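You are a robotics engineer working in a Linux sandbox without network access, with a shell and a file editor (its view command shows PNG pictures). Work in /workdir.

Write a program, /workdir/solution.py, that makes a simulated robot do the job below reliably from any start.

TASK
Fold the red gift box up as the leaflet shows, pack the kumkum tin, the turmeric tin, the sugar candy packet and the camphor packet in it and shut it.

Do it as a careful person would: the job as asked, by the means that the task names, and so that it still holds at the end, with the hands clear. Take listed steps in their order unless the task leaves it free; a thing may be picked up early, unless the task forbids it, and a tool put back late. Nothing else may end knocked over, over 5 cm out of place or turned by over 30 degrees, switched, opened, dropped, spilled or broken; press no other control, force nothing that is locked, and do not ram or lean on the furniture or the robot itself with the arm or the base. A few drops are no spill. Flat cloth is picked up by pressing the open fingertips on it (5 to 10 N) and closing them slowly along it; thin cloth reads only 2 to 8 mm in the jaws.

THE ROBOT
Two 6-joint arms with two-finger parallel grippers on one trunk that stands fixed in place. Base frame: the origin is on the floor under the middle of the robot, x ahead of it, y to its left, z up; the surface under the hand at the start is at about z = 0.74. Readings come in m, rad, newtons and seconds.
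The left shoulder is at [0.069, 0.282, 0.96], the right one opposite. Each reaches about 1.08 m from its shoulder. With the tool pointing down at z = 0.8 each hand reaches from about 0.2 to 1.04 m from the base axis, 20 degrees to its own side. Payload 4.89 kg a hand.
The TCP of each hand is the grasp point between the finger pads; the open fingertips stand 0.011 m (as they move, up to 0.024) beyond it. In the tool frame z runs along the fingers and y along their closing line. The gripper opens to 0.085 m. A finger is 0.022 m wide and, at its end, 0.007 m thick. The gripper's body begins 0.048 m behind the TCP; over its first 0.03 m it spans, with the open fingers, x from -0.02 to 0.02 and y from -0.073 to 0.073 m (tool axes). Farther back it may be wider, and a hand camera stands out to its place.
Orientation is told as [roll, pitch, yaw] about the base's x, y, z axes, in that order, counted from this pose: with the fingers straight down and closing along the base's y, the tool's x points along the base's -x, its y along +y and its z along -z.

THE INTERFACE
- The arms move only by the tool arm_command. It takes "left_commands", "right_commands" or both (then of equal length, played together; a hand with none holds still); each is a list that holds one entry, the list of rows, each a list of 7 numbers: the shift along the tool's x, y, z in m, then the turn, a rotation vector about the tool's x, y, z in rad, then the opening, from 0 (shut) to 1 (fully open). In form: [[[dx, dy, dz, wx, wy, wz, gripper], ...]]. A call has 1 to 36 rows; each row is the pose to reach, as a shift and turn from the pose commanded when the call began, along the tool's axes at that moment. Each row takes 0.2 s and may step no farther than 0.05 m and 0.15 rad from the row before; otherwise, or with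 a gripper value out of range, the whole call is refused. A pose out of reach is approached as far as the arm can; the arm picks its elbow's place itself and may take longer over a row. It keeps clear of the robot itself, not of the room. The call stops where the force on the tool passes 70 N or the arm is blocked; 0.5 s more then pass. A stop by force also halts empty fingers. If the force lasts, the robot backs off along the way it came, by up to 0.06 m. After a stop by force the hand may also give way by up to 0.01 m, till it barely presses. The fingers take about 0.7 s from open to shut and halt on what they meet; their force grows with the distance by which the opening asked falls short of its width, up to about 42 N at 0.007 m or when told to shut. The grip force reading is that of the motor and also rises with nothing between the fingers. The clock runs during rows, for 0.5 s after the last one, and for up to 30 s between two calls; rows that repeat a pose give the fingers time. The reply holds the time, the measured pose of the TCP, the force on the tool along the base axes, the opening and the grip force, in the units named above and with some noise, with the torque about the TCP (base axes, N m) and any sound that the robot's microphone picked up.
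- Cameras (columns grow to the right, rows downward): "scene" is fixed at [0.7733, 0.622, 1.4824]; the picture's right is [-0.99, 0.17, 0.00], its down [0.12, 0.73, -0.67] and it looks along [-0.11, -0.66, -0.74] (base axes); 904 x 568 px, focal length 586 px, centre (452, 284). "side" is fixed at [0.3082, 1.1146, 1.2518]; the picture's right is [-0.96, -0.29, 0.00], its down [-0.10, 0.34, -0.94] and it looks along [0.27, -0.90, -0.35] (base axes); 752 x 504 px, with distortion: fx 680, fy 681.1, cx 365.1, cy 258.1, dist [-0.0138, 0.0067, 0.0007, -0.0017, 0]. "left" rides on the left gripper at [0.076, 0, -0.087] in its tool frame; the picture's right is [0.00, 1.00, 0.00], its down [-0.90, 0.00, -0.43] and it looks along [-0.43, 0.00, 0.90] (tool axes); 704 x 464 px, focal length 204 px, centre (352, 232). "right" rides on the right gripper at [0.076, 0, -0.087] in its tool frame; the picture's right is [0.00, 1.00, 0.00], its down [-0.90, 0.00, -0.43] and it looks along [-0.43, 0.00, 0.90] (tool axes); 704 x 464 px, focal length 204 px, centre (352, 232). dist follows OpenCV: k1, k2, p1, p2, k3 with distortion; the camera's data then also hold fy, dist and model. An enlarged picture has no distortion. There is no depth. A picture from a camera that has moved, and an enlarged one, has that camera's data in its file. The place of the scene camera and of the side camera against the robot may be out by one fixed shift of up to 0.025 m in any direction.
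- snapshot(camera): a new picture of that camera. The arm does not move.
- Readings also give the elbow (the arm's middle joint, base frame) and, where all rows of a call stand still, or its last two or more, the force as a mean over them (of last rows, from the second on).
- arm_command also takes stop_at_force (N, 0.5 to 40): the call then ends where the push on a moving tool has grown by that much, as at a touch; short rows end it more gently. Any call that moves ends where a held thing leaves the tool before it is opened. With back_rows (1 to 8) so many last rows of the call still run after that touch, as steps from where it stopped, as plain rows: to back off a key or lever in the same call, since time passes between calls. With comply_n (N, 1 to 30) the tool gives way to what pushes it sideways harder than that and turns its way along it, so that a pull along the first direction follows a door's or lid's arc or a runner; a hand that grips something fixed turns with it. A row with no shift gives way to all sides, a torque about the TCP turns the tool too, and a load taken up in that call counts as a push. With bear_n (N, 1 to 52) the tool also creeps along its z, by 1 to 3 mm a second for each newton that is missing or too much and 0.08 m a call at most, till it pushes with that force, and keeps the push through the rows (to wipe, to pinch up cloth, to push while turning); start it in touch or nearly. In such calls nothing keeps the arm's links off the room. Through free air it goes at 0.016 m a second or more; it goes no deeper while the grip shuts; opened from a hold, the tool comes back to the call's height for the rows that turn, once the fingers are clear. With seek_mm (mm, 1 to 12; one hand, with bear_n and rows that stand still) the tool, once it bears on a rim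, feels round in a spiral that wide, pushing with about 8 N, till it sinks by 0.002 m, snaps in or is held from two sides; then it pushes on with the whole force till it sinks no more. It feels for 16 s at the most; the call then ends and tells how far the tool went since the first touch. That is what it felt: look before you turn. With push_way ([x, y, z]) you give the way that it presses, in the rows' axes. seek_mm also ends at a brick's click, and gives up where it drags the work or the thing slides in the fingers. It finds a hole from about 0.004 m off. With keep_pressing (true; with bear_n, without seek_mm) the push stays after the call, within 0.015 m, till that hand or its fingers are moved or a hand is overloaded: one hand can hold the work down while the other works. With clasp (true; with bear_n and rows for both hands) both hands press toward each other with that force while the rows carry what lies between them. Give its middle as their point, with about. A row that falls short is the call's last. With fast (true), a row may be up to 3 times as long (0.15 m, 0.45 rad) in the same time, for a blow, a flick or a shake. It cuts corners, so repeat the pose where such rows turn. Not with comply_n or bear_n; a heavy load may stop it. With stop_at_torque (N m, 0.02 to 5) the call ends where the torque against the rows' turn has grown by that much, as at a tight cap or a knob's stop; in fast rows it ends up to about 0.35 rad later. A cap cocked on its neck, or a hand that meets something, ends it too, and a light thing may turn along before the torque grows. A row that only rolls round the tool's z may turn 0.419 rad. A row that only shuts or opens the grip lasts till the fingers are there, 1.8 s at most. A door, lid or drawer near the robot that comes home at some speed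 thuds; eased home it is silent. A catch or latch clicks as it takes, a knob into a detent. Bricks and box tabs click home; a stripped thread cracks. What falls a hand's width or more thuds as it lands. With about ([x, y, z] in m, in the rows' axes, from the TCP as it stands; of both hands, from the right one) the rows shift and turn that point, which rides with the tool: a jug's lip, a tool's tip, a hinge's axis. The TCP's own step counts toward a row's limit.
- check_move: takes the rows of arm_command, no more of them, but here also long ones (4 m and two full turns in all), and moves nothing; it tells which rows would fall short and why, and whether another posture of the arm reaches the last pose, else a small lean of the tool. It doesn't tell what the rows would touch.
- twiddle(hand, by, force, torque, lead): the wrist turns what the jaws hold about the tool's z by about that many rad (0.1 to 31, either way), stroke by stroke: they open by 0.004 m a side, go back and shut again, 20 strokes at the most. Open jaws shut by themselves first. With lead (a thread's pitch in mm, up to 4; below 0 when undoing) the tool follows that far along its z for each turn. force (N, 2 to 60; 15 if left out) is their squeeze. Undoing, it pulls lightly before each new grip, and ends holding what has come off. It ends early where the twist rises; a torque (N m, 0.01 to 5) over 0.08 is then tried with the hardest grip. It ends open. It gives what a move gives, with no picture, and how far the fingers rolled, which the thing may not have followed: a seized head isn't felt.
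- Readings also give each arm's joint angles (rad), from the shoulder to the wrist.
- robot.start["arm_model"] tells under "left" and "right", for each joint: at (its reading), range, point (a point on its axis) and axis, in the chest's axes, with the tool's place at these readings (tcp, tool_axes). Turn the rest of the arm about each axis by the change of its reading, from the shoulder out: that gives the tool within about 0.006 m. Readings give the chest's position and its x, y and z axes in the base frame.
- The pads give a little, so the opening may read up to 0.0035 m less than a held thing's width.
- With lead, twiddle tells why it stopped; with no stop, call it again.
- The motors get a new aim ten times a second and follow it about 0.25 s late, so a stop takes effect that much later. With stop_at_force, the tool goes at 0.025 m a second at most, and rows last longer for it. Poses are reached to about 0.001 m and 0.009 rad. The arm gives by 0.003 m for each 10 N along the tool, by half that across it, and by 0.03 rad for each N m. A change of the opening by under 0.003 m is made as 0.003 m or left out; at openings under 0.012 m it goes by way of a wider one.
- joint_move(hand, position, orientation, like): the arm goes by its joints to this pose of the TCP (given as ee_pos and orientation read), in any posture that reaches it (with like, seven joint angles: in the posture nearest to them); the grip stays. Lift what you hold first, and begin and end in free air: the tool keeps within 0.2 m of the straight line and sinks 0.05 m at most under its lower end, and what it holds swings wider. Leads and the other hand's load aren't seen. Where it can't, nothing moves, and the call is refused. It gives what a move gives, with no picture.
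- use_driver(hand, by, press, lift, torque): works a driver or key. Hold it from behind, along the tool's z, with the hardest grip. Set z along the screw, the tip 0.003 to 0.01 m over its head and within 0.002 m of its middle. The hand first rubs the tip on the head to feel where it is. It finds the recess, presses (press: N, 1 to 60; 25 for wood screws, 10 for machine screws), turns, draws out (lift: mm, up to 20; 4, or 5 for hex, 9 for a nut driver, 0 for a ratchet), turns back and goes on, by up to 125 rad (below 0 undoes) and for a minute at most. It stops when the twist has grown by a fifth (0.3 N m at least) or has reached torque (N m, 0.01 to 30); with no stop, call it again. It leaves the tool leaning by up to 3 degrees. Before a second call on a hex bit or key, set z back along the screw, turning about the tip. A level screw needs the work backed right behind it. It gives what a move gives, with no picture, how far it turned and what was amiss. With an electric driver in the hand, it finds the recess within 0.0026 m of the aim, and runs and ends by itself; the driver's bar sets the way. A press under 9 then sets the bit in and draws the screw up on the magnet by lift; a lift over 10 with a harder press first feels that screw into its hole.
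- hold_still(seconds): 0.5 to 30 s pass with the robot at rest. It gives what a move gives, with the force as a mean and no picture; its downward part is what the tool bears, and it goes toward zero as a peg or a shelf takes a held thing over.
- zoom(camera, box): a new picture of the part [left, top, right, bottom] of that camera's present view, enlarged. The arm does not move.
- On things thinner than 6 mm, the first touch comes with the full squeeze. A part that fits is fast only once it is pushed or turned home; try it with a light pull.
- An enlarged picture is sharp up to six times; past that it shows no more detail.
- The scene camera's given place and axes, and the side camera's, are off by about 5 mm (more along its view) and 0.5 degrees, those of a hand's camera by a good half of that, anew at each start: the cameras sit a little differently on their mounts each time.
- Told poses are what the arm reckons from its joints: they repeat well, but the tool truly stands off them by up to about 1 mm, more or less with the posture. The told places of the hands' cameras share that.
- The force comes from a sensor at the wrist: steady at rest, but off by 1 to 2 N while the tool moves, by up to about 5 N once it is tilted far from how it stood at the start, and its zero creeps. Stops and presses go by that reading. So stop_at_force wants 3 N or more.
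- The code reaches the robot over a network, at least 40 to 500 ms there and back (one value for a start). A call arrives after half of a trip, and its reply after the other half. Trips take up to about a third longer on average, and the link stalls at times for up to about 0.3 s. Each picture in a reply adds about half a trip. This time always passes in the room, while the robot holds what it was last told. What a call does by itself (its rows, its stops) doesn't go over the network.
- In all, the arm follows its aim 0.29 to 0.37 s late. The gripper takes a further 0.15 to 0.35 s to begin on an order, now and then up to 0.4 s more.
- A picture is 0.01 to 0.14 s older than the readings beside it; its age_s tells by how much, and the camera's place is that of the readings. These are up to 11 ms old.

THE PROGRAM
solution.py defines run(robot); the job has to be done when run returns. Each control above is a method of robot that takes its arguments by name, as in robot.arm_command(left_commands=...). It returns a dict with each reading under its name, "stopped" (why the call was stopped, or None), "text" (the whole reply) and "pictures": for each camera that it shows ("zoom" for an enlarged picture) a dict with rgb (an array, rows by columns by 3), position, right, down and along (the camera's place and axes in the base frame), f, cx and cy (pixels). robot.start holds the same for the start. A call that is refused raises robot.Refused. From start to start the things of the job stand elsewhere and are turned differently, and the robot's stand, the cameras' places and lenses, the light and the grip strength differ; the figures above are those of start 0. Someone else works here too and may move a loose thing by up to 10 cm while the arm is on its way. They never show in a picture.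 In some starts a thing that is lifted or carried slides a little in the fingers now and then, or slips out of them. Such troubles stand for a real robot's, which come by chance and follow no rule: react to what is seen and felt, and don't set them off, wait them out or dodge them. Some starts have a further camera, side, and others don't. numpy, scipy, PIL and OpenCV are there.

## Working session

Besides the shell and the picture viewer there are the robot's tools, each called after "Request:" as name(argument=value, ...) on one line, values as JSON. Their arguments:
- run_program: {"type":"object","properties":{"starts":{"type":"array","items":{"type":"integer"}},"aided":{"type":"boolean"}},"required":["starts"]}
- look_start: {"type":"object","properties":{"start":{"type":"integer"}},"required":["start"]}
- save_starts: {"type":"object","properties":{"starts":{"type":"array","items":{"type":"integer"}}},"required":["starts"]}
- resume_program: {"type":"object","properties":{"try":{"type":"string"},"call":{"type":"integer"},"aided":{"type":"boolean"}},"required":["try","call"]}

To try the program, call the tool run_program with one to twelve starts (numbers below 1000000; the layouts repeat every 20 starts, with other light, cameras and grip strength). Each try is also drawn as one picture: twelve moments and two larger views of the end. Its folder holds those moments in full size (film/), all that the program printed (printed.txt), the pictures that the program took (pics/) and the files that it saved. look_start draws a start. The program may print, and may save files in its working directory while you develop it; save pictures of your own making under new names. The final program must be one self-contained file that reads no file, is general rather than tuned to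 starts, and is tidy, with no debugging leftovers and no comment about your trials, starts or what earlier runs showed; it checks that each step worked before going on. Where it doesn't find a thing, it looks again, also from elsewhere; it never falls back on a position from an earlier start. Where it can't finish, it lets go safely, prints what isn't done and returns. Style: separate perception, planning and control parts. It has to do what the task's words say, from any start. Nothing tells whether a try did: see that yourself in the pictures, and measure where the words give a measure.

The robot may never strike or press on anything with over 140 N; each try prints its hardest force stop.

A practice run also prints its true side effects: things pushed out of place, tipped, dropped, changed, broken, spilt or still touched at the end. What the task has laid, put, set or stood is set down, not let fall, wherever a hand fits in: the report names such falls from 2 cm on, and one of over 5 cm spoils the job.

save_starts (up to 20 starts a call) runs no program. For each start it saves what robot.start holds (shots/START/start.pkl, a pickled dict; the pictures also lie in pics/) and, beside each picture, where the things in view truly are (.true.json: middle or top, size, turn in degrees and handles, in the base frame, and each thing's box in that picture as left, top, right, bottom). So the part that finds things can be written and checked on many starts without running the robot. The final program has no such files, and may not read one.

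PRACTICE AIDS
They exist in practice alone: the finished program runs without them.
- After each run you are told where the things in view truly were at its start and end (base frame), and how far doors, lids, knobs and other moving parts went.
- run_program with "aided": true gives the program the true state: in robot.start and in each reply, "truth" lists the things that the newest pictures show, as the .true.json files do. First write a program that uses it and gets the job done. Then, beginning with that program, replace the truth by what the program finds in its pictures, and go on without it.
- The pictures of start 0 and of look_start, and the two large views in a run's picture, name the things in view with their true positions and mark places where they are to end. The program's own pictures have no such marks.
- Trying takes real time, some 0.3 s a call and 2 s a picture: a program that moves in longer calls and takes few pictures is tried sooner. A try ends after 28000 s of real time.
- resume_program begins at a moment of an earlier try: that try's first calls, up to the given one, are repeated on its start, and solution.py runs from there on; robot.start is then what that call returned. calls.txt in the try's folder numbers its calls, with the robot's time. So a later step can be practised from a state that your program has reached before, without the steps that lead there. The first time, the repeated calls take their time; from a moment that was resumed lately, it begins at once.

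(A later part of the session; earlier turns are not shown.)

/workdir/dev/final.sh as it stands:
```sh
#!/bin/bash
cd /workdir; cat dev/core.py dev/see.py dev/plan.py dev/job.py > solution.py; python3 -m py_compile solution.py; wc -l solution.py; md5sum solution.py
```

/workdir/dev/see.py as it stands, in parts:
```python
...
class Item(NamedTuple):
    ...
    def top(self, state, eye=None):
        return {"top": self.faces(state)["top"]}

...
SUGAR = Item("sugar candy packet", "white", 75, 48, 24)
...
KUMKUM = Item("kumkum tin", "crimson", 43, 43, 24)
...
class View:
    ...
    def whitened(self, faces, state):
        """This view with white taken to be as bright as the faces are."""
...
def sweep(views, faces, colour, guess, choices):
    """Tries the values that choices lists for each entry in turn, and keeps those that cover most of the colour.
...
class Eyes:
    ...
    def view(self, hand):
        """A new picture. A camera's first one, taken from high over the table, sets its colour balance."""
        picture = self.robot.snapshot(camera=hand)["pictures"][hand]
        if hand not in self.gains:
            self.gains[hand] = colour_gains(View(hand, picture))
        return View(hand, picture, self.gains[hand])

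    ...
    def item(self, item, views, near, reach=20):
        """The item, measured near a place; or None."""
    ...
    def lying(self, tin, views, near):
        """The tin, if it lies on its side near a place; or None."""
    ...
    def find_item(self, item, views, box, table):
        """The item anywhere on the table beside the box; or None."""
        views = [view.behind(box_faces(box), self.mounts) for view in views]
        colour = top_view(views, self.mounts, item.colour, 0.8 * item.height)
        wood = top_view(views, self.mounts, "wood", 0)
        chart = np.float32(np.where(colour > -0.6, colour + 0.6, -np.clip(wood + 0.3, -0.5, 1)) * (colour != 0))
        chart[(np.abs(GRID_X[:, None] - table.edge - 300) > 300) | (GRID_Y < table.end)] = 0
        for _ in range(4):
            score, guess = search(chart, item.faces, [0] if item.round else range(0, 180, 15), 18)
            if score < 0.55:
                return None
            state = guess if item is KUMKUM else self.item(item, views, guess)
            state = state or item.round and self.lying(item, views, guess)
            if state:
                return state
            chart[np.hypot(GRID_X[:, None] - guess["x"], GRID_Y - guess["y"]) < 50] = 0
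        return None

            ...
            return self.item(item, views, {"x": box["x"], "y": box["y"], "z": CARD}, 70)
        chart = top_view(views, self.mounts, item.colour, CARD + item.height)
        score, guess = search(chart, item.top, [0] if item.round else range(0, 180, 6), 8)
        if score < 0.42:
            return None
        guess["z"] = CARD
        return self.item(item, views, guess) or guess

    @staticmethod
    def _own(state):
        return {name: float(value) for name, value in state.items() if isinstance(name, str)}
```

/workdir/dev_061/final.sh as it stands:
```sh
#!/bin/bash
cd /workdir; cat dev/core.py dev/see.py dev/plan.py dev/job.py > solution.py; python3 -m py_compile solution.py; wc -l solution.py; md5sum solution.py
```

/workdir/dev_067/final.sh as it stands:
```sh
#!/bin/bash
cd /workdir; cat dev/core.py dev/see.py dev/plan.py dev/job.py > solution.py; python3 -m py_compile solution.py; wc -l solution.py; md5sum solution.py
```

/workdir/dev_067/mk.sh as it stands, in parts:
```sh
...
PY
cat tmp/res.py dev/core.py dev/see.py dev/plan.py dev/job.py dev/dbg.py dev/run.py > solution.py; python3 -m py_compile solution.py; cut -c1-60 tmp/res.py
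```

```bash
cd /workdir && cat dev/core.py
```

```text
"""Folds the red gift box, packs the four things in it and shuts it.

The parts: geometry, control (Arms), the things' shapes, perception (Eyes), planning, and the job's steps (Job).
Lengths are in mm and angles in degrees.
"""
import contextlib
import copy
import itertools
import math
import re
from functools import partial
from typing import Callable, NamedTuple

import cv2
import numpy as np
from scipy.spatial.transform import Rotation


# ---------------------------------------------------------------- geometry

TABLE = 740.0           # the height of the table's top
STROKE = 85.4           # the grippers' full opening
HANDS = ("left", "right")
DOWN = np.diag([-1.0, 1.0, -1.0])


def sin(a):
    return math.sin(math.radians(a))


def cos(a):
    return math.cos(math.radians(a))


def turn2(a):
    return np.array([[cos(a), -sin(a)], [sin(a), cos(a)]])


def wrap(a, period=360.0):
    return (a + period / 2) % period - period / 2


def spin(*degrees):
    return Rotation.from_rotvec(np.radians(degrees)).as_matrix()


def finger_reach(w):
    """How far the finger ends stand beyond the TCP at opening w."""
    return 9.7 + math.sqrt(57.5 ** 2 - (w / 2 - 5.7) ** 2) - 44.0


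class Key(NamedTuple):
    """A hand pose. The point (ox, oy) of the finger ends, in tool axes, is at (x, y, z); the camera
    is on the side of azimuth cam; the hand leans lx, ly degrees toward +x, +y and is w open."""
    x: float
    y: float
    z: float
    cam: float = -90.0
    lx: float = 0.0
    ly: float = 0.0
    w: float = 0.0
    ox: float = 0.0
    oy: float = 0.0

    def but(self, **changes):
        return self._replace(**changes)

    def moved(self, x=0.0, y=0.0, z=0.0):
        return self._replace(x=self.x + x, y=self.y + y, z=self.z + z)

    def drawn_up(self, rise):
        """The key from which the fingers come down to this one along their own length."""
        along = self.axes()[:, 2]
        return self.moved(*along * rise / along[2])

    def axes(self):
        return spin(-self.ly, self.lx, 0) @ spin(0, 0, self.cam + 180) @ DOWN

    def tcp(self):
        return np.array(self[:3]) - self.axes() @ [self.ox, self.oy, finger_reach(self.w)]

    def on_lowest_corner(self):
        rise = self.axes()[2]
        return self._replace(ox=-11 * float(np.clip(rise[0] * 30, -1, 1)),
                             oy=-(self.w / 2 + 6) * float(np.clip(rise[1] * 30, -1, 1)))


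class Frame(NamedTuple):
    """A level frame on the table; with side = -1 its x is mirrored."""
    x: float
    y: float
    yaw: float
    side: int = 1

    def mirrored(self, side):
        return self._replace(side=side)

    def point(self, x, y):
        return np.array([self.x, self.y]) + turn2(self.yaw) @ [x * self.side, y]

    def local(self, p):
        return (np.asarray(p)[..., :2] - [self.x, self.y]) @ turn2(self.yaw) * [self.side, 1]

    def key(self, k):
        lx, ly = turn2(self.yaw) @ [k.lx * self.side, k.ly]
        cam = k.cam if self.side > 0 else -180 - k.cam
        return Key(*self.point(k.x, k.y), k.z + TABLE, cam + self.yaw, lx, ly, k.w, k.ox, k.oy * self.side)

    def keys(self, *keys):
        return [self.key(k) for k in keys]


# ---------------------------------------------------------------- control

class Setback(Exception):
    """An attempt went wrong."""


class Arms:
    """Moves the hands through keys (base frame) and keeps the newest readings."""

    def __init__(self, robot):
        self.robot = robot
        self.reply = robot.start
        self.clicks = 0
        self.key = {}
        for hand in HANDS:
            self.key[hand] = Key(0, 0, 0, -180, w=min(STROKE, self.width(hand)))
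            self.key[hand] = self.measured(hand)

    def width(self, hand):
        return 1000 * self.reply[hand + "_grip_width"]

    def force(self, hand):
        return np.array(self.reply.get(hand + "_mean force", self.reply[hand + "_force"]))

    def measured(self, hand):
        """The hand's pose as read, told like its present key."""
        like = self.key[hand]
        axes = Rotation.from_euler("xyz", self.reply[hand + "_orientation"]).as_matrix() @ DOWN
        up = -axes[:, 2]
        level = math.hypot(up[0], up[1])
        lx, ly = up[:2] / max(level, 1e-9) * math.degrees(math.atan2(level, up[2]))
        side = spin(-ly, lx, 0).T @ axes[:, 0]
        cam = like.cam + wrap(math.degrees(math.atan2(side[1], side[0])) - like.cam)
        tip = 1000 * np.array(self.reply[hand + "_ee_pos"]) + axes @ [like.ox, like.oy, finger_reach(like.w)]
        return Key(*tip, cam, lx, ly, like.w, like.ox, like.oy)

    def settle(self, hands):
        """Takes the hands to be where they read; in free air that removes their standing error."""
        self.key.update({hand: self.measured(hand) for hand in hands})

    def _steps(self, start, keys, step, turn):
        out = []
        for end in keys:
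            a, b = np.array(start, float), np.array(end, float)
            swing = 1.05 * np.linalg.norm(b[3:6] - a[3:6])
            shift = np.linalg.norm(b[:3] - a[:3])
            reach = shift + np.linalg.norm(b[7:] - a[7:]) + swing * 0.8
            n = max(1, math.ceil(max(shift / step, swing / turn, reach / 46) - 1e-6))
            out += [Key(*(a + (b - a) * i / n)) for i in range(1, n + 1)]
            start = end
        return out

    def _play(self, steps, options):
        rows = {}
        for hand, keys in steps.items():
            origin, axes = self.key[hand].tcp(), self.key[hand].axes()
            rows[hand + "_commands"] = [[
                [*(axes.T @ (k.tcp() - origin) / 1000).tolist(),
                 *Rotation.from_matrix(axes.T @ k.axes()).as_rotvec().tolist(),
                 float(np.clip(k.w / STROKE, 0, 1))] for k in keys]]
        self.reply = self.robot.arm_command(**rows, **options)
        self.clicks += "".join(re.findall(r"heard:.*", self.reply["text"])).count("click")
        short = re.search(r".*as far as the arm can.*", self.reply["text"])
        stopped = self.reply["stopped"] or short and short.group()
        if not stopped:
            self.key.update({hand: keys[-1] for hand, keys in steps.items()})
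            return None, len(next(iter(steps.values())))
        row = re.search(r"row (\d+)", stopped)
        done = int(row.group(1)) if row else len(next(iter(steps.values())))
        self.key.update({hand: keys[min(done, len(keys)) - 1] for hand, keys in steps.items()})
        self.settle([hand for hand in HANDS
                     if hand in steps or "measured one" in stopped or np.linalg.norm(self.force(hand)) < 5])
        return stopped, done

    def move(self, paths, step=45.0, turn=8.3, carrying=False, **options):
        """Plays the hands' lists of keys together; returns why it stopped, or None."""
        steps = {hand: self._steps(self.key[hand], keys, step, turn) for hand, keys in paths.items()}
        second_tries = 4
        while any(steps.values()):
            half_turn = any(abs(key.cam - self.key[hand].cam) > 160 for hand, keys in steps.items() for key in keys)
            count = min(18 if half_turn else 36, max(map(len, steps.values())))
            aims = {hand: (steps.get(hand) or [self.key[hand]])[-1] for hand in HANDS}
            stopped, done = self._play({hand: (keys + [aims[hand]] * count)[:count]
                                        for hand, keys in steps.items()}, options)
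            steps = {hand: keys[done:] for hand, keys in steps.items()}
            if stopped:
                if not second_tries or not self._harmless(stopped, paths, carrying):
                    return stopped
                second_tries -= 1
                for hand in HANDS:
                    rest = steps.get(hand) or [aims[hand]]
                    again = self._steps(self.key[hand], rest[:1], step / 2, turn)
                    if hand in paths:
                        steps[hand] = again + rest[1:]
                    else:
                        self._play({hand: again + rest}, {})
        return None

    def _harmless(self, stopped, moving, carrying):
        """Card sliding off the fingers reads as a lost load, and the hand that holds the box down may feel a jolt.
        After those the move can go on."""
        if "left the tool" in stopped:
            return not carrying
        return "limit" in stopped and not any(f"({hand} hand)" in stopped for hand in moving)

    def wait(self, seconds):
        self.reply = self.robot.hold_still(seconds=seconds)
```

```bash
cd /workdir && cp dev/see.py tmp/see_gains_only.py && python3 - <<'EOF'
p='dev/see.py'
s=open(p).read()
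old='''            state = guess if item is KUMKUM else self.item(item, views, guess)
            state = state or item.round and self.lying(item, views, guess)
            if state:
'''
new='''            state = guess if item is KUMKUM else self.item(item, views, guess)
            state = state or item.round and self.lying(item, views, guess)
            state = state or item is SUGAR and self.item(item, views, self._off_glare(item, views, guess))
            if state:
'''
assert old in s
s=s.replace(old,new)
old='''    @staticmethod
    def _own(state):'''
new='''    def _off_glare(self, item, views, near):
        """Glare on the wood draws the search for a white thing aside. This moves the place onto what is brightest."""
        guess = {**self.mounts, **near}
        choices = [(name, near[name] + np.arange(-half, half + 1, step))
                   for name, half, step in (("x", 28, 4), ("y", 28, 4), ("yaw", 90, 10))]
        views = [view.whitened(item.top(near), guess) for view in views]
        return self._own(sweep(views, item.top, item.colour, guess, 2 * choices))

    @staticmethod
    def _own(state):'''
s=s.replace(old,new)
open(p,'w').write(s)
EOF
time python3 tmp/sv2.py
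```

```text
104
raw
   43 [ 0.4  0.   0.1  0.1  0.  -0.4  0.   0.   nan  nan]
   250007 [  2.1 105.    2.    0.2   1.5   0.6   nan   nan   nan   nan]
   95% [1.8 5.8 2.1 2.  1.7 2.1 3.  4.3 2.2 1.7]
balanced
   3 [-0.   3.   1.1  1.2  0.5  0.4  3.   0.   nan  nan]
   43 [ 0.4  0.   0.1  0.1  0.3 -0.5  0.   0.   nan  nan]
   95% [1.8 3.  2.1 1.9 1.7 1.8 3.  5.8 2.3 1.8]
real	2m43.679s
user	5m18.148s
sys	0m2.152s
```

```bash
cd /workdir && dev/final.sh && awk 'length>130' solution.py | wc -l && ls runs | sed 's/.*start//' | sort -n | uniq | tr '\n' ' '; echo; ls shots | sort -n | tr '\n' ' '; python3 -m pyflakes solution.py 2>&1 | head; mkdir -p dev_073 && cp dev/{core,see,plan,job}.py dev_073/; df -h /workdir | tail -1
```

```text
1586 solution.py
fd54502998c51377544468e2c8772d60  solution.py
0
0 1 2 3 4 5 6 7 8 9 12 18 19 20 21 22 23 24 25 26 27 28 29 30 31 32 33 34 35 36 37 38 39 40 42 43 50 51 52 53 54 55 56 57 60 61 62 63 64 65 66 67 68 69 70 71 72 73 74 75 76 77 78 79 80 81 82 83 84 85 86 87 88 89 90 91 92 93 94 95 96 97 98 99 100 101 102 103 109 110 111 112 4713 31405 31419 55512 60214 88126 90909 123455 250007 700004 777000 999008 
0 1 2 3 4 5 6 7 8 9 10 11 12 13 14 15 16 17 18 19 5200 5201 5202 5203 5204 5205 5206 5207 5208 5209 5210 5211 5212 5213 5214 5215 5216 5217 5218 5219 61300 61301 61302 61303 61304 61305 61306 61307 61308 61309 61310 61311 61312 61313 61314 61315 61316 61317 61318 61319 250000 250001 250002 250003 250004 250005 250006 250007 250008 250009 250010 250011 250012 250013 250014 250015 250016 250017 250018 250019 310000 310001 310002 310003 310004 310005 310006 310007 310008 310009 310010 310011 310012 310013 310014 310015 310016 310017 310018 310019 840020 840021 840022 840023 840024 840025 840026 840027 840028 840029 840030 840031 840032 840033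 840034 840035 840036 840037 840038 840039 
python3.13: No module named pyflakes
/dev/vda        252G  7.9G   74G  10% /
```

Request:
run_program(starts=[250007,43,250013,250018,250010,250001,5207,108,104,105,106,107])

```text
start 250007: the program ran to its end; ended at 676 s after 378 calls; force stops 0; side effects: none; picture: runs/078_start250007/film.png
truly, at the start (base frame, m): red gift box middle [0.515, -0.124, 0.741], turned -135.0 degrees; kumkum tin middle [0.736, 0.232, 0.752], turned 122.0 degrees; red gift box inside top [0.518, -0.127, 0.743], turned -135.0 degrees; turmeric tin middle [0.658, 0.36, 0.752], turned 105.0 degrees; sugar candy packet middle [0.523, -0.383, 0.752], turned 142.0 degrees; camphor packet middle [0.624, -0.425, 0.751], turned 100.0 degrees; red gift box left front ear middle [0.538, 0.016, 0.741], turned to -0.0 degrees (shut 90.0, open 0.0); red gift box tuck flap middle [0.687, -0.298, 0.741], turned to -0.0 degrees (shut 90.0, open 0.0); red gift box right lid wing middle [0.56, -0.315, 0.741], turned to 0.0 degrees (shut 90.0, open 0.0); red gift box left inner wall middle [0.644, 0.004, 0.741], turned to 0.0 degrees (shut 90.0, open 0.0); red gift box left wall top middle [0.623, -0.017, 0.741], turned to 0.0 degrees (shut 90.0, open 0.0); red gift box left outer wall middle [0.601, -0.039, 0.741], turned to -0.0 degrees (shut 90.0, open 0.0); red gift box lid middle [0.632, -0.242, 0.741], turned to -0.0 degrees (shut 90.0, open 0.0); red gift box front wall middle [0.456, -0.064, 0.741], turned to 0.0 degrees (shut 90.0, open 0.0); red gift box right back ear middle [0.491, -0.263, 0.741], turned to 0.0 degrees (shut 90.0, open 0.0); red gift box back wall middle [0.574, -0.184, 0.741], turned to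 -0.0 degrees (shut 90.0, open 0.0)
truly, at the end (base frame, m): red gift box middle [0.534, -0.003, 0.741], turned -90.0 degrees; kumkum tin middle [0.51, 0.003, 0.755], turned 155.0 degrees; red gift box inside top [0.538, -0.003, 0.743], turned -90.0 degrees; turmeric tin middle [0.56, 0.002, 0.755], turned 102.0 degrees; sugar candy packet middle [0.532, -0.053, 0.755], turned 180.0 degrees; camphor packet middle [0.531, 0.054, 0.754], turned 180.0 degrees; red gift box right wall top middle [0.534, -0.094, 0.797], turned to 89.1 degrees (shut 90.0, open 0.0); red gift box left wall top middle [0.535, 0.087, 0.797], turned to 89.7 degrees (shut 90.0, open 0.0); red gift box right front ear middle [0.502, -0.093, 0.768], turned to 89.5 degrees (shut 90.0, open 0.0); red gift box right outer wall middle [0.534, -0.097, 0.769], turned to 89.5 degrees (shut 90.0, open 0.0); red gift box left front ear middle [0.503, 0.087, 0.768], turned to 89.5 degrees (shut 90.0, open 0.0); red gift box right lid wing middle [0.534, -0.085, 0.775], turned to 90.9 degrees (shut 90.0, open 0.0); red gift box left outer wall middle [0.535, 0.09, 0.769], turned to 89.5 degrees (shut 90.0, open 0.0); red gift box right inner wall middle [0.534, -0.09, 0.77], turned to 90.2 degrees (shut 90.0, open 0.0); red gift box left lid wing middle [0.535, 0.079, 0.775], turned to 90.5 degrees (shut 90.0, open 0.0); red gift box left inner wall middle [0.535, 0.083, 0.77], turned to 89.5 degrees (shut 90.0, open 0.0)
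truly, parts that move: red gift box left front ear turns from 90 (shut) to 0 (open) degrees: -0 at the start, -71.7 to 155.1 on the way, 89.5 at the end; red gift box tuck flap turns from 90 (shut) to 0 (open) degrees: -0 at the start, -0 to 105.3 on the way, 89.3 at the end; red gift box right lid wing turns from 90 (shut) to 0 (open) degrees: 0 at the start, 0 to 159.3 on the way, 90.9 at the end; red gift box left inner wall turns from 90 (shut) to 0 (open) degrees: 0 at the start, 0 to 109.1 on the way, 89.5 at the end; red gift box left wall top turns from 90 (shut) to 0 (open) degrees: 0 at the start, 0 to 99.2 on the way, 89.7 at the end; red gift box left outer wall turns from 90 (shut) to 0 (open) degrees: -0 at the start, -0.1 to 90.4 on the way, 89.5 at the end; red gift box lid turns from 90 (shut) to 0 (open) degrees: -0 at the start, -8.1 to 90.3 on the way, 90.2 at the end; red gift box front wall turns from 90 (shut) to 0 (open) degrees: 0 at the start, -0.1 to 158.8 on the way, 89.4 at the end
The box is folded, packed and shut.

start 43: the program ran to its end; ended at 621 s after 338 calls; force stops 0; side effects: none; picture: runs/078_start43/film.png
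truly, at the start (base frame, m): red gift box middle [0.614, 0.017, 0.741], turned -111.0 degrees; kumkum tin middle [0.712, 0.276, 0.752], turned 1.0 degrees; red gift box inside top [0.617, 0.015, 0.743], turned -111.0 degrees; turmeric tin middle [0.918, 0.048, 0.752], turned 50.0 degrees; sugar candy packet middle [0.563, -0.407, 0.752], turned -74.0 degrees; camphor packet middle [0.754, -0.226, 0.751], turned 100.0 degrees; red gift box left front ear middle [0.579, 0.154, 0.741], turned to -0.0 degrees (shut 90.0, open 0.0); red gift box front wall middle [0.536, 0.047, 0.741], turned to 0.0 degrees (shut 90.0, open 0.0); red gift box left outer wall middle [0.658, 0.129, 0.741], turned to -0.0 degrees (shut 90.0, open 0.0); red gift box left wall top middle [0.669, 0.158, 0.741], turned to 0.0 degrees (shut 90.0, open 0.0); red gift box left inner wall middle [0.68, 0.186, 0.741], turned to 0.0 degrees (shut 90.0, open 0.0); red gift box right lid wing middle [0.732, -0.14, 0.741], turned to 0.0 degrees (shut 90.0, open 0.0); red gift box right back ear middle [0.649, -0.12, 0.741], turned to 0.0 degrees (shut 90.0, open 0.0); red gift box left back ear middle [0.733, 0.093, 0.741], turned to 0.0 degrees (shut 90.0, open 0.0); red gift box right inner wall middle [0.547, -0.153, 0.741], turned to 0.0 degrees (shut 90.0, open 0.0); red gift box right front ear middle [0.495, -0.06, 0.741], turned to -0.0 degrees (shut 90.0, open 0.0)
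truly, at the end (base frame, m): red gift box middle [0.57, 0.0, 0.741], turned -89.0 degrees; kumkum tin middle [0.547, 0.005, 0.755], turned 27.0 degrees; red gift box inside top [0.574, 0.0, 0.743], turned -89.0 degrees; turmeric tin middle [0.593, 0.006, 0.755], turned 76.0 degrees; sugar candy packet middle [0.567, -0.051, 0.755], turned 1.0 degrees; camphor packet middle [0.563, 0.057, 0.754], turned 3.0 degrees; red gift box left wall top middle [0.568, 0.09, 0.796], turned to 91.4 degrees (shut 90.0, open 0.0); red gift box right wall top middle [0.573, -0.09, 0.796], turned to 91.6 degrees (shut 90.0, open 0.0); red gift box right front ear middle [0.541, -0.091, 0.768], turned to 89.5 degrees (shut 90.0, open 0.0); red gift box left front ear middle [0.536, 0.089, 0.768], turned to 89.5 degrees (shut 90.0, open 0.0); red gift box left outer wall middle [0.568, 0.094, 0.769], turned to 89.5 degrees (shut 90.0, open 0.0); red gift box right outer wall middle [0.573, -0.093, 0.769], turned to 89.5 degrees (shut 90.0, open 0.0); red gift box right lid wing middle [0.572, -0.082, 0.775], turned to 88.8 degrees (shut 90.0, open 0.0); red gift box left lid wing middle [0.568, 0.082, 0.775], turned to 89.4 degrees (shut 90.0, open 0.0); red gift box left inner wall middle [0.568, 0.086, 0.769], turned to 87.8 degrees (shut 90.0, open 0.0); red gift box right inner wall middle [0.573, -0.086, 0.769], turned to 87.7 degrees (shut 90.0, open 0.0)
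truly, parts that move: red gift box left front ear turns from 90 (shut) to 0 (open) degrees: -0 at the start, -69.9 to 155.2 on the way, 89.5 at the end; red gift box front wall turns from 90 (shut) to 0 (open) degrees: 0 at the start, 0 to 158.3 on the way, 89.3 at the end; red gift box left outer wall turns from 90 (shut) to 0 (open) degrees: -0 at the start, -0.1 to 90.4 on the way, 89.5 at the end; red gift box left wall top turns from 90 (shut) to 0 (open) degrees: 0 at the start, 0 to 98.7 on the way, 91.4 at the end; red gift box left inner wall turns from 90 (shut) to 0 (open) degrees: 0 at the start, 0 to 110.3 on the way, 87.8 at the end; red gift box right lid wing turns from 90 (shut) to 0 (open) degrees: 0 at the start, 0 to 155.2 on the way, 88.8 at the end; red gift box right back ear turns from 90 (shut) to 0 (open) degrees: 0 at the start, -61 to 155.4 on the way, 89.5 at the end; red gift box left back ear turns from 90 (shut) to 0 (open) degrees: 0 at the start, -61 to 154.2 on the way, 89.5 at the end
The box is folded, packed and shut.

start 250013: the program ran to its end; ended at 668 s after 350 calls; force stops 0; side effects: none; picture: runs/078_start250013/film.png
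truly, at the start (base frame, m): red gift box middle [0.538, 0.118, 0.741], turned -161.0 degrees; kumkum tin middle [0.475, 0.274, 0.752], turned -17.0 degrees; red gift box inside top [0.539, 0.114, 0.743], turned -161.0 degrees; turmeric tin middle [0.572, 0.322, 0.752], turned -70.0 degrees; sugar candy packet middle [0.722, -0.313, 0.752], turned 34.0 degrees; camphor packet middle [0.738, -0.204, 0.751], turned 64.0 degrees; red gift box tuck flap middle [0.618, -0.113, 0.741], turned to -0.0 degrees (shut 90.0, open 0.0); red gift box left front ear middle [0.619, 0.234, 0.741], turned to -0.0 degrees (shut 90.0, open 0.0); red gift box lid middle [0.593, -0.039, 0.741], turned to -0.0 degrees (shut 90.0, open 0.0); red gift box left lid wing middle [0.689, -0.007, 0.741], turned to 0.0 degrees (shut 90.0, open 0.0); red gift box right lid wing middle [0.497, -0.074, 0.741], turned to 0.0 degrees (shut 90.0, open 0.0); red gift box front wall middle [0.511, 0.197, 0.741], turned to 0.0 degrees (shut 90.0, open 0.0); red gift box back wall middle [0.566, 0.039, 0.741], turned to -0.0 degrees (shut 90.0, open 0.0); red gift box left inner wall middle [0.71, 0.178, 0.741], turned to 0.0 degrees (shut 90.0, open 0.0); red gift box left wall top middle [0.682, 0.168, 0.741], turned to 0.0 degrees (shut 90.0, open 0.0); red gift box left outer wall middle [0.652, 0.158, 0.741], turned to -0.0 degrees (shut 90.0, open 0.0)
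truly, at the end (base frame, m): red gift box middle [0.533, 0.039, 0.741], turned -90.0 degrees; kumkum tin middle [0.508, 0.045, 0.755], turned -1.0 degrees; red gift box inside top [0.537, 0.039, 0.743], turned -90.0 degrees; turmeric tin middle [0.559, 0.044, 0.755], turned -53.0 degrees; sugar candy packet middle [0.53, -0.014, 0.755], turned 2.0 degrees; camphor packet middle [0.529, 0.095, 0.754], turned -1.0 degrees; red gift box right wall top middle [0.532, -0.051, 0.797], turned to 89.2 degrees (shut 90.0, open 0.0); red gift box left wall top middle [0.534, 0.129, 0.796], turned to 91.2 degrees (shut 90.0, open 0.0); red gift box right front ear middle [0.5, -0.051, 0.768], turned to 89.5 degrees (shut 90.0, open 0.0); red gift box left front ear middle [0.502, 0.129, 0.768], turned to 89.5 degrees (shut 90.0, open 0.0); red gift box right outer wall middle [0.532, -0.054, 0.769], turned to 89.5 degrees (shut 90.0, open 0.0); red gift box left outer wall middle [0.534, 0.133, 0.769], turned to 89.5 degrees (shut 90.0, open 0.0); red gift box right lid wing middle [0.532, -0.043, 0.775], turned to 88.8 degrees (shut 90.0, open 0.0); red gift box left lid wing middle [0.533, 0.121, 0.775], turned to 89.4 degrees (shut 90.0, open 0.0); red gift box right inner wall middle [0.532, -0.047, 0.77], turned to 90.1 degrees (shut 90.0, open 0.0); red gift box left inner wall middle [0.534, 0.126, 0.769], turned to 88.1 degrees (shut 90.0, open 0.0)
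truly, parts that move: red gift box tuck flap turns from 90 (shut) to 0 (open) degrees: -0 at the start, -0 to 101 on the way, 89.3 at the end; red gift box left front ear turns from 90 (shut) to 0 (open) degrees: -0 at the start, -69.2 to 155.5 on the way, 89.5 at the end; red gift box lid turns from 90 (shut) to 0 (open) degrees: -0 at the start, -8.4 to 90.2 on the way, 90.2 at the end; red gift box left lid wing turns from 90 (shut) to 0 (open) degrees: 0 at the start, 0 to 157.3 on the way, 89.4 at the end; red gift box right lid wing turns from 90 (shut) to 0 (open) degrees: 0 at the start, 0 to 153.7 on the way, 88.8 at the end; red gift box front wall turns from 90 (shut) to 0 (open) degrees: 0 at the start, 0 to 158 on the way, 89.3 at the end; red gift box back wall turns from 90 (shut) to 0 (open) degrees: -0 at the start, -0.1 to 159.7 on the way, 91.1 at the end; red gift box left inner wall turns from 90 (shut) to 0 (open) degrees: 0 at the start, 0 to 109 on the way, 88.1 at the end
The box is folded, packed and shut.

start 250018: the program ran to its end; ended at 654 s after 362 calls; force stops 0; side effects: none; picture: runs/078_start250018/film.png
truly, at the start (base frame, m): red gift box middle [0.545, -0.032, 0.741], turned -76.0 degrees; kumkum tin middle [0.457, 0.24, 0.752], turned 39.0 degrees; red gift box inside top [0.549, -0.031, 0.743], turned -76.0 degrees; turmeric tin middle [0.604, 0.233, 0.752], turned -176.0 degrees; sugar candy packet middle [0.589, -0.44, 0.752], turned -90.0 degrees; camphor packet middle [0.506, -0.415, 0.751], turned 2.0 degrees; red gift box left lid wing middle [0.682, 0.108, 0.741], turned to 0.0 degrees (shut 90.0, open 0.0); red gift box left back ear middle [0.597, 0.099, 0.741], turned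 to 0.0 degrees (shut 90.0, open 0.0); red gift box left inner wall middle [0.5, 0.144, 0.741], turned to 0.0 degrees (shut 90.0, open 0.0); red gift box left wall top middle [0.508, 0.115, 0.741], turned to 0.0 degrees (shut 90.0, open 0.0); red gift box right inner wall middle [0.589, -0.209, 0.741], turned to 0.0 degrees (shut 90.0, open 0.0); red gift box left outer wall middle [0.515, 0.085, 0.741], turned to -0.0 degrees (shut 90.0, open 0.0); red gift box lid middle [0.706, 0.008, 0.741], turned to -0.0 degrees (shut 90.0, open 0.0); red gift box tuck flap middle [0.782, 0.027, 0.741], turned to -0.0 degrees (shut 90.0, open 0.0); red gift box right wall top middle [0.582, -0.18, 0.741], turned to 0.0 degrees (shut 90.0, open 0.0); red gift box back wall middle [0.626, -0.012, 0.741], turned to -0.0 degrees (shut 90.0, open 0.0)
truly, at the end (base frame, m): red gift box middle [0.535, -0.001, 0.741], turned -90.0 degrees; kumkum tin middle [0.512, 0.002, 0.755], turned 82.0 degrees; red gift box inside top [0.539, -0.001, 0.743], turned -90.0 degrees; turmeric tin middle [0.56, 0.004, 0.755], turned -154.0 degrees; sugar candy packet middle [0.531, -0.053, 0.755], turned 1.0 degrees; camphor packet middle [0.528, 0.056, 0.754], turned 2.0 degrees; red gift box right wall top middle [0.535, -0.091, 0.797], turned to 88.2 degrees (shut 90.0, open 0.0); red gift box left wall top middle [0.535, 0.09, 0.797], turned to 88.2 degrees (shut 90.0, open 0.0); red gift box right front ear middle [0.503, -0.091, 0.768], turned to 89.5 degrees (shut 90.0, open 0.0); red gift box left front ear middle [0.503, 0.089, 0.768], turned to 89.5 degrees (shut 90.0, open 0.0); red gift box right outer wall middle [0.535, -0.094, 0.769], turned to 89.5 degrees (shut 90.0, open 0.0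); red gift box left outer wall middle [0.535, 0.093, 0.769], turned to 89.5 degrees (shut 90.0, open 0.0); red gift box right lid wing middle [0.535, -0.083, 0.775], turned to 88.8 degrees (shut 90.0, open 0.0); red gift box left lid wing middle [0.535, 0.082, 0.775], turned to 89.6 degrees (shut 90.0, open 0.0); red gift box right inner wall middle [0.535, -0.087, 0.77], turned to 91.0 degrees (shut 90.0, open 0.0); red gift box left inner wall middle [0.535, 0.086, 0.77], turned to 91.0 degrees (shut 90.0, open 0.0)
truly, parts that move: red gift box left lid wing turns from 90 (shut) to 0 (open) degrees: 0 at the start, 0 to 156.8 on the way, 89.6 at the end; red gift box left back ear turns from 90 (shut) to 0 (open) degrees: 0 at the start, -70.5 to 155.3 on the way, 89.5 at the end; red gift box left inner wall turns from 90 (shut) to 0 (open) degrees: 0 at the start, 0 to 109.7 on the way, 91 at the end; red gift box left wall top turns from 90 (shut) to 0 (open) degrees: 0 at the start, 0 to 99 on the way, 88.2 at the end; red gift box right inner wall turns from 90 (shut) to 0 (open) degrees: 0 at the start, 0 to 111 on the way, 91 at the end; red gift box left outer wall turns from 90 (shut) to 0 (open) degrees: -0 at the start, -0.2 to 90.4 on the way, 89.5 at the end; red gift box lid turns from 90 (shut) to 0 (open) degrees: -0 at the start, -8.5 to 90.3 on the way, 90.3 at the end; red gift box tuck flap turns from 90 (shut) to 0 (open) degrees: -0 at the start, -0 to 101 on the way, 89.2 at the end
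The box is folded, packed and shut.

start 250010: the program ran to its end; ended at 762 s after 374 calls; force stops 0; side effects: none; picture: runs/078_start250010/film.png
truly, at the start (base frame, m): red gift box middle [0.66, 0.077, 0.741], turned -152.0 degrees; kumkum tin middle [0.749, 0.295, 0.752], turned -158.0 degrees; red gift box inside top [0.662, 0.074, 0.743], turned -152.0 degrees; turmeric tin middle [0.639, 0.334, 0.752], turned 95.0 degrees; sugar candy packet middle [0.713, -0.246, 0.752], turned 35.0 degrees; camphor packet middle [0.584, -0.184, 0.751], turned -28.0 degrees; red gift box tuck flap middle [0.777, -0.138, 0.741], turned to -0.0 degrees (shut 90.0, open 0.0); red gift box right lid wing middle [0.65, -0.119, 0.741], turned to 0.0 degrees (shut 90.0, open 0.0); red gift box lid middle [0.74, -0.069, 0.741], turned to -0.0 degrees (shut 90.0, open 0.0); red gift box front wall middle [0.62, 0.151, 0.741], turned to 0.0 degrees (shut 90.0, open 0.0); red gift box left front ear middle [0.722, 0.204, 0.741], turned to -0.0 degrees (shut 90.0, open 0.0); red gift box right front ear middle [0.52, 0.095, 0.741], turned to -0.0 degrees (shut 90.0, open 0.0); red gift box right back ear middle [0.599, -0.05, 0.741], turned to 0.0 degrees (shut 90.0, open 0.0); red gift box left lid wing middle [0.83, -0.022, 0.741], turned to 0.0 degrees (shut 90.0, open 0.0); red gift box back wall middle [0.7, 0.003, 0.741], turned to -0.0 degrees (shut 90.0, open 0.0); red gift box left outer wall middle [0.767, 0.135, 0.741], turned to -0.0 degrees (shut 90.0, open 0.0)
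truly, at the end (base frame, m): red gift box middle [0.567, 0.039, 0.741], turned -89.0 degrees; kumkum tin middle [0.543, 0.045, 0.755], turned -144.0 degrees; red gift box inside top [0.571, 0.039, 0.743], turned -89.0 degrees; turmeric tin middle [0.59, 0.045, 0.755], turned 108.0 degrees; sugar candy packet middle [0.564, -0.011, 0.755], turned 1.0 degrees; camphor packet middle [0.562, 0.096, 0.754], turned -1.0 degrees; red gift box right wall top middle [0.568, -0.051, 0.797], turned to 85.3 degrees (shut 90.0, open 0.0); red gift box left wall top middle [0.566, 0.129, 0.796], turned to 90.7 degrees (shut 90.0, open 0.0); red gift box right front ear middle [0.536, -0.052, 0.768], turned to 89.5 degrees (shut 90.0, open 0.0); red gift box right outer wall middle [0.568, -0.055, 0.769], turned to 89.5 degrees (shut 90.0, open 0.0); red gift box left front ear middle [0.534, 0.128, 0.768], turned to 89.5 degrees (shut 90.0, open 0.0); red gift box right lid wing middle [0.568, -0.043, 0.776], turned to 91.0 degrees (shut 90.0, open 0.0); red gift box left outer wall middle [0.566, 0.132, 0.769], turned to 89.5 degrees (shut 90.0, open 0.0); red gift box left lid wing middle [0.565, 0.121, 0.776], turned to 88.9 degrees (shut 90.0, open 0.0); red gift box right inner wall middle [0.568, -0.048, 0.77], turned to 93.9 degrees (shut 90.0, open 0.0); red gift box left inner wall middle [0.566, 0.125, 0.769], turned to 88.6 degrees (shut 90.0, open 0.0)
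truly, parts that move: red gift box tuck flap turns from 90 (shut) to 0 (open) degrees: -0 at the start, -0 to 104.1 on the way, 89.7 at the end; red gift box right lid wing turns from 90 (shut) to 0 (open) degrees: 0 at the start, 0 to 158.8 on the way, 91 at the end; red gift box lid turns from 90 (shut) to 0 (open) degrees: -0 at the start, -8.7 to 89.9 on the way, 89.9 at the end; red gift box front wall turns from 90 (shut) to 0 (open) degrees: 0 at the start, 0 to 158.2 on the way, 89.3 at the end; red gift box left front ear turns from 90 (shut) to 0 (open) degrees: -0 at the start, -69.5 to 156.9 on the way, 89.5 at the end; red gift box right front ear turns from 90 (shut) to 0 (open) degrees: -0 at the start, -69.5 to 160.6 on the way, 89.5 at the end; red gift box right back ear turns from 90 (shut) to 0 (open) degrees: 0 at the start, -70.6 to 153.9 on the way, 89.5 at the end; red gift box left lid wing turns from 90 (shut) to 0 (open) degrees: 0 at the start, 0 to 155.1 on the way, 88.9 at the end
The box is folded, packed and shut.

start 250001: the program ran to its end; ended at 706 s after 387 calls; force stops 1, the hardest at 70 N; side effects: none; picture: runs/078_start250001/film.png
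truly, at the start (base frame, m): red gift box middle [0.602, -0.116, 0.741], turned -29.0 degrees; kumkum tin middle [0.464, 0.101, 0.752], turned 82.0 degrees; red gift box inside top [0.604, -0.112, 0.743], turned -29.0 degrees; turmeric tin middle [0.549, 0.193, 0.752], turned -101.0 degrees; sugar candy packet middle [0.689, -0.398, 0.752], turned -158.0 degrees; camphor packet middle [0.51, -0.415, 0.751], turned 54.0 degrees; red gift box right front ear middle [0.661, -0.244, 0.741], turned to -0.0 degrees (shut 90.0, open 0.0); red gift box front wall middle [0.561, -0.189, 0.741], turned to 0.0 degrees (shut 90.0, open 0.0); red gift box left lid wing middle [0.594, 0.08, 0.741], turned to 0.0 degrees (shut 90.0, open 0.0); red gift box right outer wall middle [0.707, -0.175, 0.741], turned to -0.0 degrees (shut 90.0, open 0.0); red gift box right wall top middle [0.734, -0.19, 0.741], turned to 0.0 degrees (shut 90.0, open 0.0); red gift box right inner wall middle [0.761, -0.205, 0.741], turned to 0.0 degrees (shut 90.0, open 0.0); red gift box left back ear middle [0.542, 0.012, 0.741], turned to 0.0 degrees (shut 90.0, open 0.0); red gift box tuck flap middle [0.721, 0.098, 0.741], turned to -0.0 degrees (shut 90.0, open 0.0); red gift box lid middle [0.683, 0.03, 0.741], turned to -0.0 degrees (shut 90.0, open 0.0); red gift box back wall middle [0.643, -0.042, 0.741], turned to -0.0 degrees (shut 90.0, open 0.0)
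truly, at the end (base frame, m): red gift box middle [0.533, -0.002, 0.741], turned -90.0 degrees; kumkum tin middle [0.509, 0.005, 0.755], turned 150.0 degrees; red gift box inside top [0.537, -0.002, 0.743], turned -90.0 degrees; turmeric tin middle [0.557, 0.004, 0.755], turned -64.0 degrees; sugar candy packet middle [0.528, -0.051, 0.755], turned 180.0 degrees; camphor packet middle [0.526, 0.053, 0.754], turned -2.0 degrees; red gift box right wall top middle [0.532, -0.092, 0.796], turned to 92.2 degrees (shut 90.0, open 0.0); red gift box left wall top middle [0.534, 0.089, 0.796], turned to 92.4 degrees (shut 90.0, open 0.0); red gift box right front ear middle [0.5, -0.091, 0.768], turned to 89.5 degrees (shut 90.0, open 0.0); red gift box left front ear middle [0.502, 0.089, 0.768], turned to 89.5 degrees (shut 90.0, open 0.0); red gift box right outer wall middle [0.532, -0.095, 0.769], turned to 89.5 degrees (shut 90.0, open 0.0); red gift box left outer wall middle [0.534, 0.092, 0.769], turned to 89.5 degrees (shut 90.0, open 0.0); red gift box right lid wing middle [0.532, -0.084, 0.775], turned to 89.4 degrees (shut 90.0, open 0.0); red gift box left lid wing middle [0.534, 0.081, 0.775], turned to 89.3 degrees (shut 90.0, open 0.0); red gift box right inner wall middle [0.532, -0.088, 0.769], turned to 87.0 degrees (shut 90.0, open 0.0); red gift box left inner wall middle [0.534, 0.085, 0.769], turned to 86.8 degrees (shut 90.0, open 0.0)
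truly, parts that move: red gift box right front ear turns from 90 (shut) to 0 (open) degrees: -0 at the start, -62.7 to 157.5 on the way, 89.5 at the end; red gift box front wall turns from 90 (shut) to 0 (open) degrees: 0 at the start, -0.3 to 156 on the way, 89.3 at the end; red gift box left lid wing turns from 90 (shut) to 0 (open) degrees: 0 at the start, 0 to 156 on the way, 89.3 at the end; red gift box right outer wall turns from 90 (shut) to 0 (open) degrees: -0 at the start, -0.1 to 90.4 on the way, 89.5 at the end; red gift box right wall top turns from 90 (shut) to 0 (open) degrees: 0 at the start, 0 to 99.1 on the way, 92.2 at the end; red gift box right inner wall turns from 90 (shut) to 0 (open) degrees: 0 at the start, 0 to 109.2 on the way, 87 at the end; red gift box left back ear turns from 90 (shut) to 0 (open) degrees: 0 at the start, -73.7 to 152.6 on the way, 89.5 at the end; red gift box tuck flap turns from 90 (shut) to 0 (open) degrees: -0 at the start, -0 to 101.3 on the way, 89 at the end
The box is folded, packed and shut.

start 5207: the program ran to its end; ended at 685 s after 377 calls; force stops 0; side effects: none; picture: runs/078_start5207/film.png
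truly, at the start (base frame, m): red gift box middle [0.515, -0.124, 0.741], turned -135.0 degrees; kumkum tin middle [0.736, 0.232, 0.752], turned 122.0 degrees; red gift box inside top [0.518, -0.127, 0.743], turned -135.0 degrees; turmeric tin middle [0.658, 0.36, 0.752], turned 105.0 degrees; sugar candy packet middle [0.523, -0.383, 0.752], turned 142.0 degrees; camphor packet middle [0.624, -0.425, 0.751], turned 100.0 degrees; red gift box right lid wing middle [0.56, -0.315, 0.741], turned to 0.0 degrees (shut 90.0, open 0.0); red gift box tuck flap middle [0.687, -0.298, 0.741], turned to -0.0 degrees (shut 90.0, open 0.0); red gift box lid middle [0.632, -0.242, 0.741], turned to -0.0 degrees (shut 90.0, open 0.0); red gift box right back ear middle [0.491, -0.263, 0.741], turned to 0.0 degrees (shut 90.0, open 0.0); red gift box back wall middle [0.574, -0.184, 0.741], turned to -0.0 degrees (shut 90.0, open 0.0); red gift box left lid wing middle [0.705, -0.171, 0.741], turned to 0.0 degrees (shut 90.0, open 0.0); red gift box left front ear middle [0.538, 0.016, 0.741], turned to -0.0 degrees (shut 90.0, open 0.0); red gift box right outer wall middle [0.429, -0.209, 0.741], turned to -0.0 degrees (shut 90.0, open 0.0); red gift box left inner wall middle [0.644, 0.004, 0.741], turned to 0.0 degrees (shut 90.0, open 0.0); red gift box right wall top middle [0.407, -0.23, 0.741], turned to 0.0 degrees (shut 90.0, open 0.0)
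truly, at the end (base frame, m): red gift box middle [0.535, -0.004, 0.741], turned -90.0 degrees; kumkum tin middle [0.511, 0.002, 0.755], turned 154.0 degrees; red gift box inside top [0.539, -0.004, 0.743], turned -90.0 degrees; turmeric tin middle [0.559, 0.002, 0.755], turned 103.0 degrees; sugar candy packet middle [0.533, -0.053, 0.755], turned -180.0 degrees; camphor packet middle [0.529, 0.051, 0.754], turned 179.0 degrees; red gift box right wall top middle [0.535, -0.094, 0.797], turned to 89.8 degrees (shut 90.0, open 0.0); red gift box left wall top middle [0.535, 0.087, 0.797], turned to 88.7 degrees (shut 90.0, open 0.0); red gift box right front ear middle [0.503, -0.094, 0.768], turned to 89.5 degrees (shut 90.0, open 0.0); red gift box left front ear middle [0.503, 0.086, 0.768], turned to 89.5 degrees (shut 90.0, open 0.0); red gift box right outer wall middle [0.535, -0.097, 0.769], turned to 89.5 degrees (shut 90.0, open 0.0); red gift box left outer wall middle [0.535, 0.09, 0.769], turned to 89.5 degrees (shut 90.0, open 0.0); red gift box right lid wing middle [0.535, -0.086, 0.775], turned to 89.6 degrees (shut 90.0, open 0.0); red gift box left lid wing middle [0.535, 0.079, 0.775], turned to 88.8 degrees (shut 90.0, open 0.0); red gift box right inner wall middle [0.535, -0.09, 0.77], turned to 89.4 degrees (shut 90.0, open 0.0); red gift box left inner wall middle [0.535, 0.083, 0.77], turned to 90.5 degrees (shut 90.0, open 0.0)
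truly, parts that move: red gift box right lid wing turns from 90 (shut) to 0 (open) degrees: 0 at the start, 0 to 156.6 on the way, 89.6 at the end; red gift box tuck flap turns from 90 (shut) to 0 (open) degrees: -0 at the start, -0 to 101.5 on the way, 89.3 at the end; red gift box lid turns from 90 (shut) to 0 (open) degrees: -0 at the start, -8.3 to 90.2 on the way, 90.2 at the end; red gift box right back ear turns from 90 (shut) to 0 (open) degrees: 0 at the start, -68.7 to 154.4 on the way, 89.5 at the end; red gift box back wall turns from 90 (shut) to 0 (open) degrees: -0 at the start, -0.1 to 159.6 on the way, 91.1 at the end; red gift box left lid wing turns from 90 (shut) to 0 (open) degrees: 0 at the start, 0 to 154.8 on the way, 88.8 at the end; red gift box left front ear turns from 90 (shut) to 0 (open) degrees: -0 at the start, -70.2 to 158.1 on the way, 89.5 at the end; red gift box right outer wall turns from 90 (shut) to 0 (open) degrees: -0 at the start, -0.1 to 90.4 on the way, 89.5 at the end
The box is folded, packed and shut.

start 108: the program ran to its end; ended at 674 s after 386 calls; force stops 0; side effects: none; picture: runs/078_start108/film.png
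truly, at the start (base frame, m): red gift box middle [0.673, 0.044, 0.741], turned -105.0 degrees; kumkum tin middle [0.829, 0.307, 0.752], turned -103.0 degrees; red gift box inside top [0.677, 0.043, 0.743], turned -105.0 degrees; turmeric tin middle [0.65, 0.378, 0.752], turned 56.0 degrees; sugar candy packet middle [0.759, -0.269, 0.752], turned 164.0 degrees; camphor packet middle [0.803, -0.172, 0.751], turned 57.0 degrees; red gift box right inner wall middle [0.625, -0.131, 0.741], turned to 0.0 degrees (shut 90.0, open 0.0); red gift box right wall top middle [0.633, -0.102, 0.741], turned to 0.0 degrees (shut 90.0, open 0.0); red gift box right front ear middle [0.563, -0.044, 0.741], turned to -0.0 degrees (shut 90.0, open 0.0); red gift box right outer wall middle [0.641, -0.072, 0.741], turned to -0.0 degrees (shut 90.0, open 0.0); red gift box left front ear middle [0.624, 0.177, 0.741], turned to -0.0 degrees (shut 90.0, open 0.0); red gift box left inner wall middle [0.722, 0.22, 0.741], turned to 0.0 degrees (shut 90.0, open 0.0); red gift box left wall top middle [0.714, 0.191, 0.741], turned to 0.0 degrees (shut 90.0, open 0.0); red gift box right back ear middle [0.722, -0.088, 0.741], turned to 0.0 degrees (shut 90.0, open 0.0); red gift box left outer wall middle [0.705, 0.161, 0.741], turned to -0.0 degrees (shut 90.0, open 0.0); red gift box front wall middle [0.593, 0.067, 0.741], turned to 0.0 degrees (shut 90.0, open 0.0)
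truly, at the end (base frame, m): red gift box middle [0.567, 0.04, 0.741], turned -90.0 degrees; kumkum tin middle [0.545, 0.045, 0.755], turned -88.0 degrees; red gift box inside top [0.571, 0.04, 0.743], turned -90.0 degrees; turmeric tin middle [0.592, 0.045, 0.755], turned 60.0 degrees; sugar candy packet middle [0.562, -0.011, 0.755], turned 179.0 degrees; camphor packet middle [0.56, 0.097, 0.754], turned 0.0 degrees; red gift box right wall top middle [0.567, -0.05, 0.797], turned to 90.0 degrees (shut 90.0, open 0.0); red gift box left wall top middle [0.567, 0.13, 0.797], turned to 87.3 degrees (shut 90.0, open 0.0); red gift box right front ear middle [0.535, -0.05, 0.768], turned to 89.5 degrees (shut 90.0, open 0.0); red gift box left front ear middle [0.535, 0.13, 0.768], turned to 89.5 degrees (shut 90.0, open 0.0); red gift box right outer wall middle [0.567, -0.054, 0.769], turned to 89.5 degrees (shut 90.0, open 0.0); red gift box right lid wing middle [0.567, -0.043, 0.775], turned to 88.9 degrees (shut 90.0, open 0.0); red gift box left outer wall middle [0.567, 0.133, 0.769], turned to 89.5 degrees (shut 90.0, open 0.0); red gift box left lid wing middle [0.566, 0.122, 0.775], turned to 88.8 degrees (shut 90.0, open 0.0); red gift box right inner wall middle [0.567, -0.047, 0.769], turned to 89.3 degrees (shut 90.0, open 0.0); red gift box left inner wall middle [0.567, 0.126, 0.77], turned to 91.9 degrees (shut 90.0, open 0.0)
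truly, parts that move: red gift box right inner wall turns from 90 (shut) to 0 (open) degrees: 0 at the start, 0 to 109.7 on the way, 89.3 at the end; red gift box right wall top turns from 90 (shut) to 0 (open) degrees: 0 at the start, 0 to 99.2 on the way, 90 at the end; red gift box right front ear turns from 90 (shut) to 0 (open) degrees: -0 at the start, -68 to 159.1 on the way, 89.5 at the end; red gift box right outer wall turns from 90 (shut) to 0 (open) degrees: -0 at the start, -0 to 90.4 on the way, 89.5 at the end; red gift box left front ear turns from 90 (shut) to 0 (open) degrees: -0 at the start, -68 to 158.3 on the way, 89.5 at the end; red gift box left inner wall turns from 90 (shut) to 0 (open) degrees: 0 at the start, 0 to 109.3 on the way, 91.9 at the end; red gift box left wall top turns from 90 (shut) to 0 (open) degrees: 0 at the start, 0 to 99 on the way, 87.3 at the end; red gift box right back ear turns from 90 (shut) to 0 (open) degrees: 0 at the start, -71 to 153.2 on the way, 89.5 at the end
The box is folded, packed and shut.

start 104: the program ran to its end; ended at 651 s after 374 calls; force stops 0; side effects: none; picture: runs/078_start104/film.png
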